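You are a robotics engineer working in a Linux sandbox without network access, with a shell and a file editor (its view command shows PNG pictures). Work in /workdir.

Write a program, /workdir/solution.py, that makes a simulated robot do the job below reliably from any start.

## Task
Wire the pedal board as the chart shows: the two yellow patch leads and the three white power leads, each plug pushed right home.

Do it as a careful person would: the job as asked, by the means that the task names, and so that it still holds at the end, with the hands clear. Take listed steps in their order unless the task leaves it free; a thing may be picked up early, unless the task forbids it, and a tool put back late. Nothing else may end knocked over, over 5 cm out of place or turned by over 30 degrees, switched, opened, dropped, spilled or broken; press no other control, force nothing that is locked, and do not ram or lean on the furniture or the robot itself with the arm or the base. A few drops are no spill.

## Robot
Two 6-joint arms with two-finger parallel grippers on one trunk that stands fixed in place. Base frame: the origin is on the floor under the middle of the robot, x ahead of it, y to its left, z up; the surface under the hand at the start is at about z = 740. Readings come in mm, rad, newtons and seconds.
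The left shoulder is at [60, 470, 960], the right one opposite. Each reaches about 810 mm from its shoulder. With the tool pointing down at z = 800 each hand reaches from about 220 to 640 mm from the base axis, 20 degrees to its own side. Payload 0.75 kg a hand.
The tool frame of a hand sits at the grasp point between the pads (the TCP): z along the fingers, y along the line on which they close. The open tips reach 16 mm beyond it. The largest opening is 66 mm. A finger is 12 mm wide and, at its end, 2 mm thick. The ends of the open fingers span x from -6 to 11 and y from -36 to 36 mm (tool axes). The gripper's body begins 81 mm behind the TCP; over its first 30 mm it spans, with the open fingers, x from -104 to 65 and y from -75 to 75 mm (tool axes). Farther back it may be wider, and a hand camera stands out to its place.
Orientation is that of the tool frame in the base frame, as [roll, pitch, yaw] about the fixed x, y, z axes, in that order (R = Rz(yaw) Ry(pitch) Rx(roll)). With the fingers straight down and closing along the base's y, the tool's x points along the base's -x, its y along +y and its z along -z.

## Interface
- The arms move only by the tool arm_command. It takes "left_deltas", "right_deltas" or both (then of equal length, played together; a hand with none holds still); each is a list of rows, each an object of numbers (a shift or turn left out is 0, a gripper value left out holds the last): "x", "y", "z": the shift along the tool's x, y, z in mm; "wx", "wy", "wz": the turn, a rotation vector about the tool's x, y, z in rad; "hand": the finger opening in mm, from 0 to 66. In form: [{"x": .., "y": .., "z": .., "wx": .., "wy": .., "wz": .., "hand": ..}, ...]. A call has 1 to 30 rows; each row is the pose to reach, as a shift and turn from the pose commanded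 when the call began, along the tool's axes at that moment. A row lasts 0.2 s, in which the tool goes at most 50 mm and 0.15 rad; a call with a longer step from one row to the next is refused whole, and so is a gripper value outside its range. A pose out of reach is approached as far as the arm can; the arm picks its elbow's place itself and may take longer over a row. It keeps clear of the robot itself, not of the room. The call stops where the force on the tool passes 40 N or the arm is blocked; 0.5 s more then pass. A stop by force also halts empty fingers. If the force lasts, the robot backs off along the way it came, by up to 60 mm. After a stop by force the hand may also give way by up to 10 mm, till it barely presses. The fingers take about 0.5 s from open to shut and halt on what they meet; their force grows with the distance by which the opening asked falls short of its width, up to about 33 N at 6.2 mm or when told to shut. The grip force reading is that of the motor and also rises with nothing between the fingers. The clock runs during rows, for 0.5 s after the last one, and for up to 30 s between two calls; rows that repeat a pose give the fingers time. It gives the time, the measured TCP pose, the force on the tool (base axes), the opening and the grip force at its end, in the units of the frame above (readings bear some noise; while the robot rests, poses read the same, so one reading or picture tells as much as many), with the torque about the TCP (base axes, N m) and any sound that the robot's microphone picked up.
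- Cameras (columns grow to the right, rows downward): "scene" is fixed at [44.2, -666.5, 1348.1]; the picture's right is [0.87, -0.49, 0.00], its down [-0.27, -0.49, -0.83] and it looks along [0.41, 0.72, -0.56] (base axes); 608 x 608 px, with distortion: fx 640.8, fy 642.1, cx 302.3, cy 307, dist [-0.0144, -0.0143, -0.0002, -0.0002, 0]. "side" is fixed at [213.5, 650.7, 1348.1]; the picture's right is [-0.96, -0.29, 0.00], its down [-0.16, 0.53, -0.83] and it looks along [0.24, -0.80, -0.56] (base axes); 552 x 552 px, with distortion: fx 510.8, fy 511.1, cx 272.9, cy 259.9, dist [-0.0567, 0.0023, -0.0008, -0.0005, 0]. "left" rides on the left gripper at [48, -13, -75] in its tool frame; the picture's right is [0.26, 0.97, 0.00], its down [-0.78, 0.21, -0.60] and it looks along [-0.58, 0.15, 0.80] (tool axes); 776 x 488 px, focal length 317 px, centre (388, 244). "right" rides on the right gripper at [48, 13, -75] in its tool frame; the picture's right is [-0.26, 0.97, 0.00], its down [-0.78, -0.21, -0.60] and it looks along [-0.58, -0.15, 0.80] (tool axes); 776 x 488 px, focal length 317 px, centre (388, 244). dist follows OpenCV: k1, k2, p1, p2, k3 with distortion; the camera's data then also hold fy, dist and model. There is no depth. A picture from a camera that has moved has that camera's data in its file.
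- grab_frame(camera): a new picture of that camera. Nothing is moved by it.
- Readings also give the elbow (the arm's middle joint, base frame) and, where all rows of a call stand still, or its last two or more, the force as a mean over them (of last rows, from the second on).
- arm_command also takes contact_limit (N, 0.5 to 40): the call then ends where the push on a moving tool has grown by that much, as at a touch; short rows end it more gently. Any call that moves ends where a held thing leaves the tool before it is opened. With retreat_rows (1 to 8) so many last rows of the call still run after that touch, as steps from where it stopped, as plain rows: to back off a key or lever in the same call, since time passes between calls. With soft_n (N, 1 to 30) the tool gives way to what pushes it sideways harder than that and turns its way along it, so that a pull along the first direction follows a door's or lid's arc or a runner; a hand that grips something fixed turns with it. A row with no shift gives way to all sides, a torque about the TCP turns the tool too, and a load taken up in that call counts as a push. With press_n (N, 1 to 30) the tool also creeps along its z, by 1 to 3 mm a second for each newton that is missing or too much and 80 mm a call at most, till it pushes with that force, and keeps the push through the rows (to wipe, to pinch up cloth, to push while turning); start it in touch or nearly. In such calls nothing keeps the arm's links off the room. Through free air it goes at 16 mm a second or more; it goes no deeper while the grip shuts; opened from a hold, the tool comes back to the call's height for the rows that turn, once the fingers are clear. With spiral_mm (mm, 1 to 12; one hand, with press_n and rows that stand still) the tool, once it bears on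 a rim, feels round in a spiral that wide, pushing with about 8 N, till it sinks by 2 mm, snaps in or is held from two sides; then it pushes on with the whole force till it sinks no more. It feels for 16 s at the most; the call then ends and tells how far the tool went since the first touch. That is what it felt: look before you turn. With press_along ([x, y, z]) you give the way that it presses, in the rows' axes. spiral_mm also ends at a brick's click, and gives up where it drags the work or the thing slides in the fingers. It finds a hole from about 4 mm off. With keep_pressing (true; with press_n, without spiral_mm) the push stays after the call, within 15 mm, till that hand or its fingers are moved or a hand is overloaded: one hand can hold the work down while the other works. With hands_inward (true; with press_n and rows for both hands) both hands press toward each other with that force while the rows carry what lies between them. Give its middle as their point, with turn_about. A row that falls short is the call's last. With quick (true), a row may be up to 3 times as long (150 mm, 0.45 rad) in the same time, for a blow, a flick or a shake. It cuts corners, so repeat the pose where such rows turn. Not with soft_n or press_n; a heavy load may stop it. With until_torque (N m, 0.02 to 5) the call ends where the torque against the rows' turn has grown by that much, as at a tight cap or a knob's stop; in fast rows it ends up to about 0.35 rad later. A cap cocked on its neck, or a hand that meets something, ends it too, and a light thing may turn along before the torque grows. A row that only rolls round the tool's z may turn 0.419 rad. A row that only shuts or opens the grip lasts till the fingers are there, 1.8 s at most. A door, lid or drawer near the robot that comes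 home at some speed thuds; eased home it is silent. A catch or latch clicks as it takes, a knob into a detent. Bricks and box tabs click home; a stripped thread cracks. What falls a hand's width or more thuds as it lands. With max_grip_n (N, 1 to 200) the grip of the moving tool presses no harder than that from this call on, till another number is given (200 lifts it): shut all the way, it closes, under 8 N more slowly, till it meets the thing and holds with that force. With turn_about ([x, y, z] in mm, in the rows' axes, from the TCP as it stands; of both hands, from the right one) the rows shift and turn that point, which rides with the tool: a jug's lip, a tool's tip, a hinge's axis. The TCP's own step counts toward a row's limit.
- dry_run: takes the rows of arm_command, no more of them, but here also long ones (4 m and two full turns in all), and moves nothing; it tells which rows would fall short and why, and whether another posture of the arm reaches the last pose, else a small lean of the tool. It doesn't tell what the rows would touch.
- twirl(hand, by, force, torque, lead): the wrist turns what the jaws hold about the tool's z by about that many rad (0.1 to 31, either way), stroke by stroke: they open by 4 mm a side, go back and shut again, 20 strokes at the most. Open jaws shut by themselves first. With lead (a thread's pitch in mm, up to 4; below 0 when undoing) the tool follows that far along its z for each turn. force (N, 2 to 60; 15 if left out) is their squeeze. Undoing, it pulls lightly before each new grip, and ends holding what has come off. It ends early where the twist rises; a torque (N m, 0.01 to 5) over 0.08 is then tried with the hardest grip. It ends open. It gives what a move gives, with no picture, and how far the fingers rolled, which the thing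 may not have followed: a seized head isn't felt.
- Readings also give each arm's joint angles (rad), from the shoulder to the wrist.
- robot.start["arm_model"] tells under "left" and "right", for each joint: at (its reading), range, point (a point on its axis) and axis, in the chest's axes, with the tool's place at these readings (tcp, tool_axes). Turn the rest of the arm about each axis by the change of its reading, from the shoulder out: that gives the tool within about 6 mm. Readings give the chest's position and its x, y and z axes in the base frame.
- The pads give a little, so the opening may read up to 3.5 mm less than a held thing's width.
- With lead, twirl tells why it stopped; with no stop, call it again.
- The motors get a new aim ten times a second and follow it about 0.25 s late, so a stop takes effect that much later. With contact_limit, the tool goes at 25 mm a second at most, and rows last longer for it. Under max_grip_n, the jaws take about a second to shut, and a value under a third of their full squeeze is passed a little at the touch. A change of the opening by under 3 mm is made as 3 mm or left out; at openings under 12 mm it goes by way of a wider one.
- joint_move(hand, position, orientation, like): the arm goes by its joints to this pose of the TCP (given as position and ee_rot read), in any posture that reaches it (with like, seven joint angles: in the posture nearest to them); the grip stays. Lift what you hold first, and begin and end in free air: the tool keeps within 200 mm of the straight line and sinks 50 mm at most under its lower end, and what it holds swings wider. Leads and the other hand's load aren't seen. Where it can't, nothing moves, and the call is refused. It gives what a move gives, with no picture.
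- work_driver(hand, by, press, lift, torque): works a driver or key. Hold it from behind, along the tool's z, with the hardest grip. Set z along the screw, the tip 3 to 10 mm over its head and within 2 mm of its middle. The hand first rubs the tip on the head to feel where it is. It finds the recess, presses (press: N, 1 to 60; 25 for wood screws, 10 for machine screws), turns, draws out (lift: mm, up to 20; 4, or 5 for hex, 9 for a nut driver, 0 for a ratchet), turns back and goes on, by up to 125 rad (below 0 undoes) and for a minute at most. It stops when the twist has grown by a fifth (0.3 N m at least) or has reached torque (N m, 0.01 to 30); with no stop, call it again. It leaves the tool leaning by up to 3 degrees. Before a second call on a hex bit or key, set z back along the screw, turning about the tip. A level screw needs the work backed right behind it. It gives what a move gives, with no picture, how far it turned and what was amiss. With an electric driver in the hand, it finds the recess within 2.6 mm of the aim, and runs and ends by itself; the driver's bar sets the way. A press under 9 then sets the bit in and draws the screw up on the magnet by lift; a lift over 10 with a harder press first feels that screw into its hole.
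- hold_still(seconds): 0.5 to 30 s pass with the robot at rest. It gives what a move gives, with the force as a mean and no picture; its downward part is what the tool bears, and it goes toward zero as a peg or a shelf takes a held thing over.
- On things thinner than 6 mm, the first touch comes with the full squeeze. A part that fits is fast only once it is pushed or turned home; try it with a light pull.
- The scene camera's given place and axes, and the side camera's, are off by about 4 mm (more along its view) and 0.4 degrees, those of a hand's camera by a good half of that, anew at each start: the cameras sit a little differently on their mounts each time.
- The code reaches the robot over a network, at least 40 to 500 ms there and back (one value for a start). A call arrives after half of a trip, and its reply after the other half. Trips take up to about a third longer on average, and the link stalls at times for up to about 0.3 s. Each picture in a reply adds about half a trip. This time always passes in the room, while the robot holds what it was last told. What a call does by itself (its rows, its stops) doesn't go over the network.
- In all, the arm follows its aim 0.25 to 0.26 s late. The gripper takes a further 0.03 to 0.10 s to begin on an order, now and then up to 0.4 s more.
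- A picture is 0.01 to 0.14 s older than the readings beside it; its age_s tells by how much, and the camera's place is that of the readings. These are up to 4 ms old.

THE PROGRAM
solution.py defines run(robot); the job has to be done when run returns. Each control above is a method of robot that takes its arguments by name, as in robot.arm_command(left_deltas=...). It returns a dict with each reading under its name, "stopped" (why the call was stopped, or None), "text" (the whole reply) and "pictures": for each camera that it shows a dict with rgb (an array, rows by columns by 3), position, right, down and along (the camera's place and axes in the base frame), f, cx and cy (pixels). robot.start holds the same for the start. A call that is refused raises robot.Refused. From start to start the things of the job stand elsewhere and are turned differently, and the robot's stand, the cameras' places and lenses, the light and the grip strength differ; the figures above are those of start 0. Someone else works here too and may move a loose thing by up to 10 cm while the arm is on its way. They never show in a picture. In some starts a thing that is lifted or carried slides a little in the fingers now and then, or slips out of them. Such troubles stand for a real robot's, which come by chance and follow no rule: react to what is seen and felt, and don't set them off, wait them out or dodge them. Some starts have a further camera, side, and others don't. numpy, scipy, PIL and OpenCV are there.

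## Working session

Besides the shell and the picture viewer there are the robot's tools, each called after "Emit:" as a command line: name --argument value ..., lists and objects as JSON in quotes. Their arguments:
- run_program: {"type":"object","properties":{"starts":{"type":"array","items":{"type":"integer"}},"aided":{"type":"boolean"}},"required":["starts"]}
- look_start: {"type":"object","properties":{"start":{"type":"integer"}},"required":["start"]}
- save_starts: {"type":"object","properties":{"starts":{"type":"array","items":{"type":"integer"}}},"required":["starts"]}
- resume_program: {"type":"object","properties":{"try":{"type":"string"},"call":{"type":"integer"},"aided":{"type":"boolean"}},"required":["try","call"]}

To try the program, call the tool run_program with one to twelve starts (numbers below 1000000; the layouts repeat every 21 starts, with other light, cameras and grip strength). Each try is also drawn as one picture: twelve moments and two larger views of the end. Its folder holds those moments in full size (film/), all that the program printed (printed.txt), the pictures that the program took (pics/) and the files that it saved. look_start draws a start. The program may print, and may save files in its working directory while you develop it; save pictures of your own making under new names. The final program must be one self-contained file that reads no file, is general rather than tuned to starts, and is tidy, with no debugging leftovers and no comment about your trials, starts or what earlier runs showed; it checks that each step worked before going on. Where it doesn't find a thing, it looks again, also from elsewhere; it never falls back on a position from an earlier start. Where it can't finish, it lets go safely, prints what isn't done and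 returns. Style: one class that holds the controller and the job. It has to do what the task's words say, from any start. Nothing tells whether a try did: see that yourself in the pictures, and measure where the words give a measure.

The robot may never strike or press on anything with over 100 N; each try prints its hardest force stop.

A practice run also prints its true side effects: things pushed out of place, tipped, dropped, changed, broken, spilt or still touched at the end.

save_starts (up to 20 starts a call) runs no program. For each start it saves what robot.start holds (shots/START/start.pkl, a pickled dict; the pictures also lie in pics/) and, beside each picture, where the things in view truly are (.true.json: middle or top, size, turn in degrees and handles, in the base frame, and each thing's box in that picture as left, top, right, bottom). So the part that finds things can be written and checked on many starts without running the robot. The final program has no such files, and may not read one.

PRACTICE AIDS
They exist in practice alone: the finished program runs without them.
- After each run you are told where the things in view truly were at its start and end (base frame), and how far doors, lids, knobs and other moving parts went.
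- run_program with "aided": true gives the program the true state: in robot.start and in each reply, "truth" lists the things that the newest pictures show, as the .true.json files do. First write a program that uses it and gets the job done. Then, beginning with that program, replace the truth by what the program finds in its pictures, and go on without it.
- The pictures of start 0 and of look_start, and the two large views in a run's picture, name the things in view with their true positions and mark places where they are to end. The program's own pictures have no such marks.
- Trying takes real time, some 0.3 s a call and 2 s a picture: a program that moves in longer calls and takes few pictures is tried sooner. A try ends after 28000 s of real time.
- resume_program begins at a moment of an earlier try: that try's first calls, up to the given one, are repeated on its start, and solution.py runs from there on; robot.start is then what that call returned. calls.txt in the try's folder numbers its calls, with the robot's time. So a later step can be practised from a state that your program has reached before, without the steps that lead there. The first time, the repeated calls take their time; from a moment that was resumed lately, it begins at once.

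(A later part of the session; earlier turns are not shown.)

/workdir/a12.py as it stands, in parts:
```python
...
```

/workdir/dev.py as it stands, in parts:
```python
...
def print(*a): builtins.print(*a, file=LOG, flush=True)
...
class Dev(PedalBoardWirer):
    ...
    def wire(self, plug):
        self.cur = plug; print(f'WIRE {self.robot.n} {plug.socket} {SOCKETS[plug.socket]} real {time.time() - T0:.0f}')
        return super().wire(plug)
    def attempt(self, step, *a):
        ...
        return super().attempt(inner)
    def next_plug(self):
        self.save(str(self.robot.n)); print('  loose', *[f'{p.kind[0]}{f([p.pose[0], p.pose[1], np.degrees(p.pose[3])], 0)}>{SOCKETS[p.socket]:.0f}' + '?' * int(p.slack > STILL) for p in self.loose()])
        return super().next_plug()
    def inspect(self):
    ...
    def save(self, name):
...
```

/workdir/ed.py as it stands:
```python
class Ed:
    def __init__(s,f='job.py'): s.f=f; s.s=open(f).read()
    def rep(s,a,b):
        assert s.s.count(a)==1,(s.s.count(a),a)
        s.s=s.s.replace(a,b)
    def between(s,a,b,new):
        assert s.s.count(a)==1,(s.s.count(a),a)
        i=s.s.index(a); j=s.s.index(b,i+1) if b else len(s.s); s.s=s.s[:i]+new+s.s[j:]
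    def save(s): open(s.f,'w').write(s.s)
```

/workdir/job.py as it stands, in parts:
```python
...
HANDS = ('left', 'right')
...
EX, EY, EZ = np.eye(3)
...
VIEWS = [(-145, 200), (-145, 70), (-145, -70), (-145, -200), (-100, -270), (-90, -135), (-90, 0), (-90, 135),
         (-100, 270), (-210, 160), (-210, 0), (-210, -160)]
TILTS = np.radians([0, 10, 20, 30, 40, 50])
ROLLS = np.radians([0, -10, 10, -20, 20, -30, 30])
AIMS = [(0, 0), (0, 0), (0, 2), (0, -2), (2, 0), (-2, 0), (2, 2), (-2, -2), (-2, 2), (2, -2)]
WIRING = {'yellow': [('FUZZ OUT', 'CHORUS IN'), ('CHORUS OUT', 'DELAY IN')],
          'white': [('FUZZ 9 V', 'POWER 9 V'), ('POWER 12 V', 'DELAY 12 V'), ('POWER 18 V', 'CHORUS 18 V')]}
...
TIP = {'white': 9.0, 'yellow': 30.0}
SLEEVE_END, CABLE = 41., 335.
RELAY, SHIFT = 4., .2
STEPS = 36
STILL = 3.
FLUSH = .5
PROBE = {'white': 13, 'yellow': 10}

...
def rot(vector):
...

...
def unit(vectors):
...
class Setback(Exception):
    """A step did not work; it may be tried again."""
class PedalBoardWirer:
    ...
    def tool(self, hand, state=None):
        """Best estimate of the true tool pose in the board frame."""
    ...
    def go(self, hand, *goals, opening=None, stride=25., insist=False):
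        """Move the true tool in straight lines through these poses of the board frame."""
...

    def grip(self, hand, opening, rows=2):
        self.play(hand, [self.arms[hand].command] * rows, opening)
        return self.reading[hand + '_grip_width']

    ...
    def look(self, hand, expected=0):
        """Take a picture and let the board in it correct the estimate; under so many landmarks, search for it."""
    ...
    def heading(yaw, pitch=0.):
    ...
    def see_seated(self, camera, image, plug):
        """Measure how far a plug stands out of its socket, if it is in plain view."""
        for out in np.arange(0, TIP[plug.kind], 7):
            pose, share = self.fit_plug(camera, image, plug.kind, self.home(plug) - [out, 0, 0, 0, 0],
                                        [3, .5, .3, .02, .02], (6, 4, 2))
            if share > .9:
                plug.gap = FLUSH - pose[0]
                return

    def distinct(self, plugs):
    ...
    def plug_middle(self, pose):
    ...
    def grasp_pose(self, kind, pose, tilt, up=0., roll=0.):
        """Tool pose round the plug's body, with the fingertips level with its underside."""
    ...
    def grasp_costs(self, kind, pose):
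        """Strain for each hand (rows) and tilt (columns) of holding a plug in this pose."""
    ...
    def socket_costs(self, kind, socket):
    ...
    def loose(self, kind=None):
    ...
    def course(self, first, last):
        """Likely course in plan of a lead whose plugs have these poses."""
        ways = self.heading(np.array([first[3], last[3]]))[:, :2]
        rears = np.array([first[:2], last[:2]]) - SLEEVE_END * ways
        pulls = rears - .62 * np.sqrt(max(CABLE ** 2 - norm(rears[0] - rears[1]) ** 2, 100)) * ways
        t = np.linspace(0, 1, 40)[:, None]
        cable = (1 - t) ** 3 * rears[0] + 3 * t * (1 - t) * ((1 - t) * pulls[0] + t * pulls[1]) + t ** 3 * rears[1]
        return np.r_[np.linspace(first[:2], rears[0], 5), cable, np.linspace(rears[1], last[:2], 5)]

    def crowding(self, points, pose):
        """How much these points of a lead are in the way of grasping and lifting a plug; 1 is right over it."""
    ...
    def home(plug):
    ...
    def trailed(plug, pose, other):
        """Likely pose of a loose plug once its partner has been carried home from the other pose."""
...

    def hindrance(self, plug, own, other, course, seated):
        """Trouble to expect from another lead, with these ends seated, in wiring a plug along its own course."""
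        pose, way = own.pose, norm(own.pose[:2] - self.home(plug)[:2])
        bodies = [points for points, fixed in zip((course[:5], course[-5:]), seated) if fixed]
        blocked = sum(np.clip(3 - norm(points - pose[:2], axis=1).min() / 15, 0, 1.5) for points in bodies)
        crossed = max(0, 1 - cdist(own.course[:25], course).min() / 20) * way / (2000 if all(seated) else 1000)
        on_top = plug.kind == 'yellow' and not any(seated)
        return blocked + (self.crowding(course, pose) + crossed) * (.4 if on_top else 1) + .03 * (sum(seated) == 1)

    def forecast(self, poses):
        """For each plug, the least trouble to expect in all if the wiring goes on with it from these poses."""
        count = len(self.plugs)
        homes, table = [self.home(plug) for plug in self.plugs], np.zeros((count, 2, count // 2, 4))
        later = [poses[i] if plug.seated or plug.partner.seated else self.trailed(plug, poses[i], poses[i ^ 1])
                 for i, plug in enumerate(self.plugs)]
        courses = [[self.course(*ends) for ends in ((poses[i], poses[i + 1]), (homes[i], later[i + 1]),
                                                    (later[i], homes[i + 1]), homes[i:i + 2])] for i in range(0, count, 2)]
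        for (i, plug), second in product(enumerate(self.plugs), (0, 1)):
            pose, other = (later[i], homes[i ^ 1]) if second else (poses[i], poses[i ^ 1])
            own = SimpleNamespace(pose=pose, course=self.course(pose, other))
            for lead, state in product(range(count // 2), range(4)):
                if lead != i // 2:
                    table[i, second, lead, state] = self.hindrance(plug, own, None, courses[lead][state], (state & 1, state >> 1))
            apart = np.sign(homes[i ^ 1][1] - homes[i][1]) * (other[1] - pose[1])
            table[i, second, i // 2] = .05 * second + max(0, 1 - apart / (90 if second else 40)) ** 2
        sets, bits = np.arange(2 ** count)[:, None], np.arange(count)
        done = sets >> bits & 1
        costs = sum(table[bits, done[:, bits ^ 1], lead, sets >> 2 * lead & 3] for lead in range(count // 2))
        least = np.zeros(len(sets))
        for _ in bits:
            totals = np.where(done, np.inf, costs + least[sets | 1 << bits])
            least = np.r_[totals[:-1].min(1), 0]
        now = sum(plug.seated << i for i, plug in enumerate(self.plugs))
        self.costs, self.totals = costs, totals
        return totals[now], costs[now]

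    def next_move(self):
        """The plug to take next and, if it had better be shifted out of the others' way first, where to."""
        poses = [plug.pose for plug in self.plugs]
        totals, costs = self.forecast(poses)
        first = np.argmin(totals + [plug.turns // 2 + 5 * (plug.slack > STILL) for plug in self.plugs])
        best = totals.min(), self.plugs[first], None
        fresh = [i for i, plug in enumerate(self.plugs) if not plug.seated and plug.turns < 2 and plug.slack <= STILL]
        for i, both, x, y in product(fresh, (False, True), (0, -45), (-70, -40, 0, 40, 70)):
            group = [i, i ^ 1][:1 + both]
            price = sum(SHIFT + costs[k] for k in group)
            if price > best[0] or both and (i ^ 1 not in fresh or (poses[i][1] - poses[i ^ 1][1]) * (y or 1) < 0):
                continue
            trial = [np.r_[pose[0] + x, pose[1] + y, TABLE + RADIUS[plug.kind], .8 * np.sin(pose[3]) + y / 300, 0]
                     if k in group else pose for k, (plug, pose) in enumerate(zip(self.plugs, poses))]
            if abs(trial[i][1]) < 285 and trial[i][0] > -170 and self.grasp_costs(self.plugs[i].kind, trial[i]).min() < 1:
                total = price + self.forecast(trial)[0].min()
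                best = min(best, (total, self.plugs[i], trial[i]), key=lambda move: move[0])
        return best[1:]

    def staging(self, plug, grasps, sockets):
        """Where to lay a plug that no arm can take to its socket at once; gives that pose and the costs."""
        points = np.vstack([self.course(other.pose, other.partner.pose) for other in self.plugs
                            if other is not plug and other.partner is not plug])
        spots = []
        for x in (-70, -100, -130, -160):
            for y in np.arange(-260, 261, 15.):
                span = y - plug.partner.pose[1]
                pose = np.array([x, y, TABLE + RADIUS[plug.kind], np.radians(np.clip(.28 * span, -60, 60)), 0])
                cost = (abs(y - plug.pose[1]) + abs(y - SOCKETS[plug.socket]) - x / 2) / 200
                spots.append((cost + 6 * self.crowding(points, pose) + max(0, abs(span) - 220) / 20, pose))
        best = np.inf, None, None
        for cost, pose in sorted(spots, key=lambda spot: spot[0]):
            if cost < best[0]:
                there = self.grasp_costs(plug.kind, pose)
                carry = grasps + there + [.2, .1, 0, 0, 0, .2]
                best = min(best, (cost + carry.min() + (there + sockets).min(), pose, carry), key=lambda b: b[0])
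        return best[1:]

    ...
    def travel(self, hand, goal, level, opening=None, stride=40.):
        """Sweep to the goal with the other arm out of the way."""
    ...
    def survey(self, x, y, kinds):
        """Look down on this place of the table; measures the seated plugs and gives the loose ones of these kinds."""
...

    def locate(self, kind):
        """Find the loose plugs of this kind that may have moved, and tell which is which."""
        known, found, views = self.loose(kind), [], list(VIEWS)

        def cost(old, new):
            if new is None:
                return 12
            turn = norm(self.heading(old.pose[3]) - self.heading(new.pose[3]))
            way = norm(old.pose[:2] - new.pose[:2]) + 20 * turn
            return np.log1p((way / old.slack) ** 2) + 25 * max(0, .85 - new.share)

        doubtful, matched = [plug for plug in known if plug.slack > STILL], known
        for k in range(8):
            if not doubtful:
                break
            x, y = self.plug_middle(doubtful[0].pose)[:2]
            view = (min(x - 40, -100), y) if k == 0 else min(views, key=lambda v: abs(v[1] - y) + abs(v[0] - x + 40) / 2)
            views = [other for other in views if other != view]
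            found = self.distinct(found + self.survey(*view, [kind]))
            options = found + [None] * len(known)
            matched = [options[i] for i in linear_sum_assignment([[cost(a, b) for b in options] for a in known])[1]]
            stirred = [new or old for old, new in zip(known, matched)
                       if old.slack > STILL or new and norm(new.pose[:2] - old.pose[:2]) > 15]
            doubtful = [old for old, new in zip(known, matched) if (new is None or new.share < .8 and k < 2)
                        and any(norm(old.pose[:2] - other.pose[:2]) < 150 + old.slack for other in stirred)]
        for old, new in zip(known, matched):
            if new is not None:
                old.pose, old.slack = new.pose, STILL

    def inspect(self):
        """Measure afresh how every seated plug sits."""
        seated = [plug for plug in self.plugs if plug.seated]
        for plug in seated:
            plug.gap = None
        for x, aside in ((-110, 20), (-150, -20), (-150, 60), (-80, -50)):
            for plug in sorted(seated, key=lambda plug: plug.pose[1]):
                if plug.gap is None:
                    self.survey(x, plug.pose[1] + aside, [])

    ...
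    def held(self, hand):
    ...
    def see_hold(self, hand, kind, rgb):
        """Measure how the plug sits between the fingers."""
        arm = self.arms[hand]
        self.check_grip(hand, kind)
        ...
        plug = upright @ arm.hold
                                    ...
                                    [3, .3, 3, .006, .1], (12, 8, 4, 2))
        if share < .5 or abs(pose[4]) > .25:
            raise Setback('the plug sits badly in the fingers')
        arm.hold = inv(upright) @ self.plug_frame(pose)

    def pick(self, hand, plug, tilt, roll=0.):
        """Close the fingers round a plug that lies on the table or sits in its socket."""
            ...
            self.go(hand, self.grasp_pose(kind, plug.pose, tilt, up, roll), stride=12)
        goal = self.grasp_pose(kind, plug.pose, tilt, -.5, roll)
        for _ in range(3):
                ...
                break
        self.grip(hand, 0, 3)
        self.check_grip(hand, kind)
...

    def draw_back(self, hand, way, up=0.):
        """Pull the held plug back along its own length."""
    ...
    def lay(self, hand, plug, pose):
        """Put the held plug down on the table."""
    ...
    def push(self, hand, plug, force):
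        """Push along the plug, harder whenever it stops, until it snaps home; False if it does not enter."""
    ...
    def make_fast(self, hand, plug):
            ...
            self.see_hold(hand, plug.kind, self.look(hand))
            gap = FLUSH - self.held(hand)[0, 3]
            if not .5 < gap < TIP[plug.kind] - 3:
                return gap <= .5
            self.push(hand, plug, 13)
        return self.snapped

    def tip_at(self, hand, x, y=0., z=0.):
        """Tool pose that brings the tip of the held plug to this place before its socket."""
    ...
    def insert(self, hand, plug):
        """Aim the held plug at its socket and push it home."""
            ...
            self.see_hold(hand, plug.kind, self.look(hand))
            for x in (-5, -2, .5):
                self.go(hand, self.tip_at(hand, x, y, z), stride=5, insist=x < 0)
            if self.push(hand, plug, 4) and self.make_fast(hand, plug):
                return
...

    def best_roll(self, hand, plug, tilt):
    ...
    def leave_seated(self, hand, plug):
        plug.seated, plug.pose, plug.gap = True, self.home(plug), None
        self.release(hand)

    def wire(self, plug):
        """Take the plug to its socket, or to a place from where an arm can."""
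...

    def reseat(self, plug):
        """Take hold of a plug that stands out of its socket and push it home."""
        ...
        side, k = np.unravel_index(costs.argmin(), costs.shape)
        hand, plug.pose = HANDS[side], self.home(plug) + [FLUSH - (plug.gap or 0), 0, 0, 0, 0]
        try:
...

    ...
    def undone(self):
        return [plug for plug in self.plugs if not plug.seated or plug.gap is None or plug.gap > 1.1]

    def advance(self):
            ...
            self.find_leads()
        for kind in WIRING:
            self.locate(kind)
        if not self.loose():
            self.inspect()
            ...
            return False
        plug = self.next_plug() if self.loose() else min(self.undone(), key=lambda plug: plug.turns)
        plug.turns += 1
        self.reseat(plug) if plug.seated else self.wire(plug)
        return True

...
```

View /workdir/tmp/m.png

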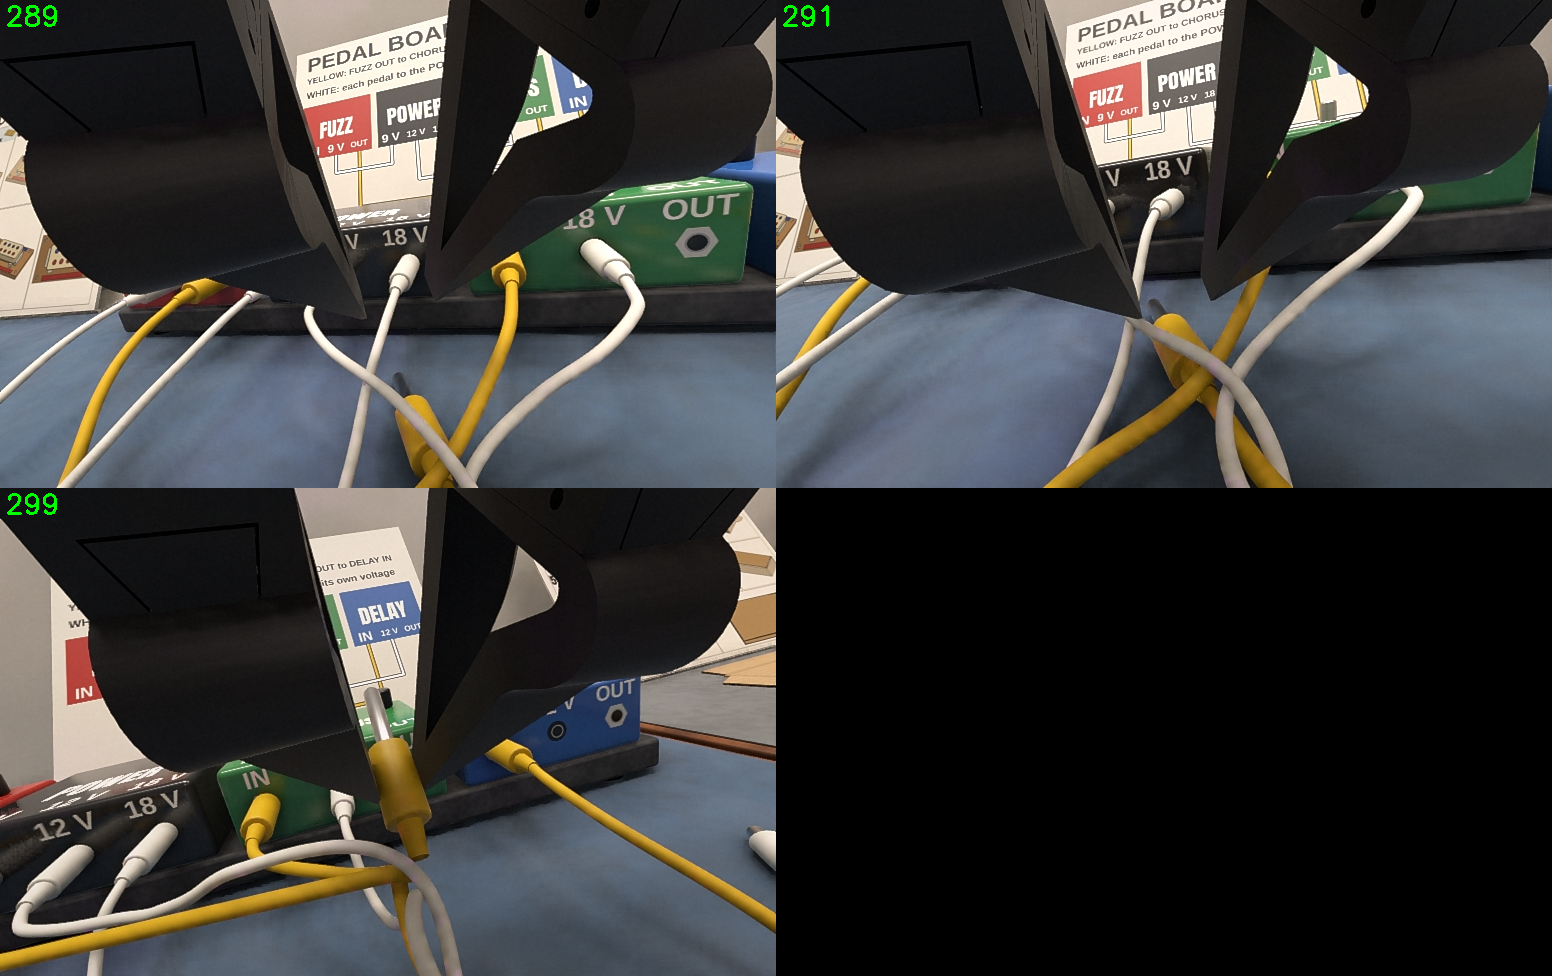

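```bash
cd /workdir && python - <<'E'
from ed import Ed
e=Ed()
e.rep("RELAY, SHIFT = 4., .2\n","RELAY, SHIFT = 4., .35\n")
e.rep("FLUSH = .5\n","FLUSH = {'white': .2, 'yellow': .6}\n")
e.rep("plug.gap = FLUSH - pose[0]","plug.gap = FLUSH[plug.kind] - pose[0]")
e.rep("gap = FLUSH - self.held(hand)[0, 3]\n            if not .5 < gap < TIP[plug.kind] - 3:\n                return gap <= .5\n            self.push(hand, plug, 13)\n        return self.snapped",
      "gap = FLUSH[plug.kind] - self.held(hand)[0, 3]\n            if not .5 < gap < TIP[plug.kind] - 3:\n                return gap <= .5\n            self.push(hand, plug, 13)\n        return self.snapped or gap < 1.5")
e.rep("self.home(plug) + [FLUSH - (plug.gap or 0), 0, 0, 0, 0]","self.home(plug) - [plug.gap or 0, 0, 0, 0, 0]")
e.rep("plug.gap > 1.1]","plug.gap > .9]")
e.rep('''        pulls = rears - .62 * np.sqrt(max(CABLE ** 2 - norm(rears[0] - rears[1]) ** 2, 100)) * ways
''','''        leaning = unit(ways + .7 * ways[::-1] * [[first[2] == 0], [last[2] == 0]])
        pulls = rears - .62 * np.sqrt(max(CABLE ** 2 - norm(rears[0] - rears[1]) ** 2, 100)) * leaning
''')
e.between("    def hindrance(","    def forecast(",'''    def hindrance(self, plug, pose, own, course, seated):
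        """Trouble to expect in wiring a plug from this pose, from a lead with that course and those ends seated."""
        bodies = [points for points, fixed in zip((course[:5], course[-5:]), seated) if fixed]
        blocked = sum(np.clip(3 - norm(points - pose[:2], axis=1).min() / 15, 0, 1.5) for points in bodies)
        way = norm(pose[:2] - self.home(plug)[:2])
        dragged = max(0, 1 - cdist(own[:25], course).min() / 20) * way / (2000 if all(seated) else 1000)
        on_top = plug.kind == 'yellow' and not any(seated)
        return blocked + (self.crowding(course, pose) + dragged) * (.4 if on_top else 1) + .03 * (sum(seated) == 1)

''')
e.rep('''            own = SimpleNamespace(pose=pose, course=self.course(pose, other))
            for lead, state in product(range(count // 2), range(4)):
                if lead != i // 2:
                    table[i, second, lead, state] = self.hindrance(plug, own, None, courses[lead][state], (state & 1, state >> 1))
''','''            own = self.course(pose, other)
            for lead, ends in product(range(count // 2), range(4)):
                table[i, second, lead, ends] = self.hindrance(plug, pose, own, courses[lead][ends], divmod(ends, 2)[::-1])
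''')
e.rep("        self.costs, self.totals = costs, totals\n","")
e.between("    def locate(self, kind):","    def inspect(",'''    def locate(self):
        """Find the loose plugs that may have moved, and tell which is which."""
        def weakness(old, new):
            if new is None or new.kind != old.kind:
                return 9 if new is None else 99
            weak = 25 * (max(0, .88 - new.share) + max(0, .65 - new.score / old.score))
            return weak if weak < 4.5 and norm(new.pose[:2] - old.partner.pose[:2]) < 420 + old.partner.slack else 99

        def cost(old, new):
            if new is None:
                return weakness(old, new)
            way = norm(old.pose[:2] - new.pose[:2]) + 20 * norm(self.heading(old.pose[3]) - self.heading(new.pose[3]))
            return np.log1p((way / old.slack) ** 2) + weakness(old, new)

        known, found, visited = self.loose(), [], [(0, 1e3)]
        doubtful, matched = [plug for plug in known if plug.slack > STILL], known
        while doubtful and len(visited) < 12:
            plug = min(doubtful, key=lambda plug: norm(plug.pose[:2] - visited[-1]))
            x, y = self.plug_middle(plug.pose)[:2] + np.random.uniform(-10, 10, 2)
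            views = [(min(x - 40, -100), y)] + sorted(VIEWS, key=lambda v: abs(v[1] - y) + abs(v[0] - x + 40) / 2)
            visited.append(next((view for view in views if cdist([view], visited).min() > 35), views[0]))
            found = self.distinct(found + self.survey(*visited[-1], {plug.kind for plug in known}))
            options = found + [None] * len(known)
            matched = [options[i] for i in linear_sum_assignment([[cost(a, b) for b in options] for a in known])[1]]
            stirred = [new or old for old, new in zip(known, matched)
                       if old.slack > STILL or new and norm(new.pose[:2] - old.pose[:2]) > 15]
            doubtful = [old for old, new in zip(known, matched) if weakness(old, new) > len(visited) - 1.5 - 7.5 * 0 and
                        any(other.kind == old.kind and norm(old.pose[:2] - other.pose[:2]) < 110 + old.slack for other in stirred)]
        for old, new in zip(known, matched):
            if new is not None:
                old.pose, old.slack = new.pose, STILL

''')
e.rep(" - 1.5 - 7.5 * 0 and"," - 1 and")
e.rep("if weakness(old, new) > len(visited) - 1 and","if weakness(old, new) > .7 * len(visited) and")
e.rep('''        if share < .5 or abs(pose[4]) > .25:
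            raise Setback('the plug sits badly in the fingers')
''','''        if share < .35 or abs(pose[4]) > .3:
            raise Setback('the plug sits badly in the fingers')
''')
e.between("        goal = self.grasp_pose(kind, plug.pose, tilt, -.5, roll)","        self.grip(hand, 0, 3)",'''        if self.settle(hand, self.grasp_pose(kind, plug.pose, tilt, -.5, roll), [2.5, 2, 1.5], 3)[2] > 7:
            raise Setback('something is in the way of the fingers')
''')
e.rep('''    def grip(self, hand, opening, rows=2):''','''    def settle(self, hand, goal, tolerance, tries):
        """Go to the goal until the tool is within this tolerance ahead, aside and up; gives the miss."""
        arm, way = self.arms[hand], rot(np.arctan2(-goal[0, 1], goal[1, 1]) * EZ)
        lag = arm.lag.copy()
        for _ in range(tries):
            self.go(hand, goal, stride=6, insist=True)
            miss = (self.tool(hand) - goal)[:3, 3] @ way
            if (abs(miss) < tolerance).all():
                break
        if miss[2] > 2.5:
            arm.lag = lag
        return miss

    def grip(self, hand, opening, rows=2):''')
e.rep('''            for x in (-5, -2, .5):
                self.go(hand, self.tip_at(hand, x, y, z), stride=5, insist=x < 0)
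''','''            self.go(hand, self.tip_at(hand, -5, y, z), stride=5, insist=True)
            if norm(self.settle(hand, self.tip_at(hand, -2, y, z), [3, 1.5, 1.5], 5)[1:]) > 4:
                raise Setback('the plug is held back')
            self.go(hand, self.tip_at(hand, .5, y, z), stride=5)
''')
e.between("    def wire(self, plug):","    def reseat(",'''    def stir(self, plug, target):
        """Note which loose plugs may move as this one is taken to the target."""
        swept = np.vstack([self.course(plug.pose + (target - plug.pose) * [t, t, 0, 0, 0], plug.partner.pose)
                           for t in (0, .5, 1)])
        for other in self.loose():
            if cdist(swept, self.course(other.pose, other.partner.pose)).min() < 25:
                other.slack = max(other.slack, 15)
        plug.slack, plug.partner.slack = 30, 50

    def wire(self, plug, stage):
        """Take the plug to this place on the table, or else to its socket, or to a place from where an arm can."""
        if plug.slack > STILL:
            raise Setback('the plug is not to be seen')
        grasps, sockets = self.grasp_costs(plug.kind, plug.pose), self.socket_costs(plug.kind, plug.socket)
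        costs = grasps + (sockets if stage is None else self.grasp_costs(plug.kind, stage) + CARRYING)
        if stage is None and costs.min() > sockets.min() + RELAY:
            spot, carry = self.staging(plug, grasps, sockets)
            if spot is not None:
                stage, costs = spot, carry
        if np.isinf(costs.min()):
            raise Setback('the plug is out of reach')
        side, k = np.unravel_index(costs.argmin(), costs.shape)
        hand = HANDS[side]
        self.stir(plug, self.home(plug) if stage is None else stage)
        self.pick(hand, plug, TILTS[k])
        self.draw_back(hand, TIP[plug.kind] + 3, 5)
        if stage is not None:
            return self.lay(hand, plug, stage)
        if not plug.partner.seated:
            plug.partner.pose = self.trailed(plug.partner, plug.partner.pose, plug.pose)
        self.arms[hand].roll = self.best_roll(hand, plug, TILTS[k])
        self.travel(hand, self.tip_at(hand, -15, 0, 30), 45, stride=20)
        self.see_hold(hand, plug.kind, self.look(hand, 3))
        self.insert(hand, plug)
        self.leave_seated(hand, plug)

''')
e.rep("carry = grasps + there + [.2, .1, 0, 0, 0, .2]","carry = grasps + there + CARRYING")
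e.rep("ROLLS = np","CARRYING = [.2, .1, 0, 0, 0, .2]\nROLLS = np")
e.rep('''        for kind in WIRING:
            self.locate(kind)
''','''        self.locate()
''')
e.rep('''        plug = self.next_plug() if self.loose() else min(self.undone(), key=lambda plug: plug.turns)
        plug.turns += 1
        self.reseat(plug) if plug.seated else self.wire(plug)
''','''        plug, stage = self.next_move() if self.loose() else (min(self.undone(), key=lambda plug: plug.turns), None)
        plug.turns += 1
        self.reseat(plug) if plug.seated else self.wire(plug, stage)
''')
e.rep("        plug.seated, plug.pose, plug.gap = True, self.home(plug), None\n","        plug.seated, plug.pose, plug.gap, plug.slack = True, self.home(plug), None, STILL\n")
e.rep("[plug.turns // 2 + 5 * (plug.slack > STILL) for plug in self.plugs]","[plug.turns // 3 + 5 * (plug.slack > STILL) for plug in self.plugs]")
e.save()
d=Ed('dev.py')
d.rep("def wire(self, plug):","def wire(self, plug, stage):")
d.rep("real {time.time() - T0:.0f}')\n        return super().wire(plug)","real {time.time() - T0:.0f}' + (' SHIFT' if stage is not None else ''))\n        return super().wire(plug, stage)")
d.rep("def next_plug(self):","def next_move(self):")
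d.rep("        return super().next_plug()","        out = super().next_move(); t, c = self.forecast([p.pose for p in self.plugs]); i = [p is out[0] for p in self.plugs].index(True); print(f'  forecast {t.min():.2f} now {c[i]:.2f}'); return out")
d.save()
E
cat job.py dev.py > solution.py; python a12.py
```

```text
0 26s 0.53 y-125>-155 y-68>-105 w5>-65 w58>25 y96>-25 w189>105 y148>155!0.2 w242>195 w-208>65 w-247>-195!0.2
1 31s 0.70 y-120>-155 y-56>-105 w-34>-65 w24>25 y60>-25 y108>155 w-214>65 w-250>-195!0.2 w164>105!0.3 w222>195
2 11s 0.43 y-101>-105 y-231>-155 w-34>-65 w33>25 y137>155 y65>-25 w200>105 w252>195 w-246>65 w-282>-195!0.2
3 10s 0.43 y-137>-155 y-54>-105 w-30>-65 w39>25 w-188>65 w-226>-195 y114>-25 y161>155 w210>105 w258>195
4 19s 0.48 y-136>-155 y-67>-105 w-18>-65 w45>25 y68>-25 y124>155 w174>105 w233>195 w-197>65!0.2 w-233>-195
5 30s 0.64 y-95>-105 y-182>-155 w-3>25 w-63>-65 y54>-25 y108>155 w171>105!0.2 w224>195 w-202>65 w-240>-195!0.2
6 42s 1.22 y-112>-155 y-57>-105 w134>195 w87>105 w-30>-65 w28>25 w-187>65 w-215>-195!0.2 y83>-25 y138>155!0.6
7 25s 0.69 y-104>-105 y-183>-155 w138>105 w198>195 y92>155 w-48>-65 y22>-25!0.3 w31>25 w-216>65 w-244>-195
8 15s 0.44 y-129>-155 y-53>-105 w-12>-65 w49>25 w-184>65 w-218>-195 y84>-25 y140>155 w230>105 w282>195
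9 24s 1.65 y14~SHIFT[-119,-26] w164>105 w215>195 w-40>25 w-91>-65 y62>155 y-31>-25!0.2 y-161>-105 y-219>-155 w-280>65 w-313>-195
10 29s 0.73 y-154>-155 y-89>-105 w-34>-65 w29>25 w-204>65 w-245>-195 y85>-25 w165>105 y132>155!0.4 w219>195
11 32s 1.54 y-102~SHIFT[-143,-172] y-58>-105 w50>25!0.2 w-57>-65 w-159>65!0.2 y-262>-155 w-203>-195!0.2 y103>-25 y141>155 w189>105 w242>195
12 5s 0.41 y-167>-155 y-64>-105 w-49>-65 w23>25 y80>-25 y132>155 w242>105 w287>195 w-221>65 w-259>-195
13 35s 0.88 y-128>-155 y-62>-105 w-20>-65 w38>25 w-177>65!0.4 w-214>-195!0.2 y97>-25 y148>155 w243>105 w292>195
14 19s 0.53 y-114>-105 y-194>-155 w1>25 w-57>-65 y40>-25 y100>155 w204>195 w93>105 w-242>65 w-272>-195
15 20s 0.47 y-117>-155 y-64>-105 w-27>-65 w24>25 y98>-25 y148>155 w-190>65 w-231>-195!0.2 w179>105 w235>195
16 26s 1.22 y68~SHIFT[-157,138] w-24>25 w-76>-65 y138>155 y-35>-25!0.2 y-113>-105 y-187>-155 w193>105 w246>195 w-220>65 w-255>-195!0.2
17 18s 0.90 w-39>25 w-91>-65 y-129>-105!0.2 w-168>65!0.2 y-203>-155 w-207>-195 y73>-25 y128>155 w221>105 w274>195
18 25s 1.62 w-214>-195 w-121>65 y-59>-155!0.3 y-0>-105!0.4 w-43>-65 w27>25!0.3 y75>-25 w108>105 y124>155!0.3 w245>195
19 30s 1.18 w210~SHIFT[-126,210] y-106>-105 y-167>-155 w1>25 w-50>-65 y37>-25!0.3 y96>155 w210>195 w100>105 w-204>65 w-243>-195
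20 35s 2.19 w-215~SHIFT[-53,-285] w-167~SHIFT[-49,-237] y-75>-105 y-182>-155 y124>155 w-26>-65 y63>-25 w39>25 w187>105 w241>195 w-237>65 w-273>-195
```

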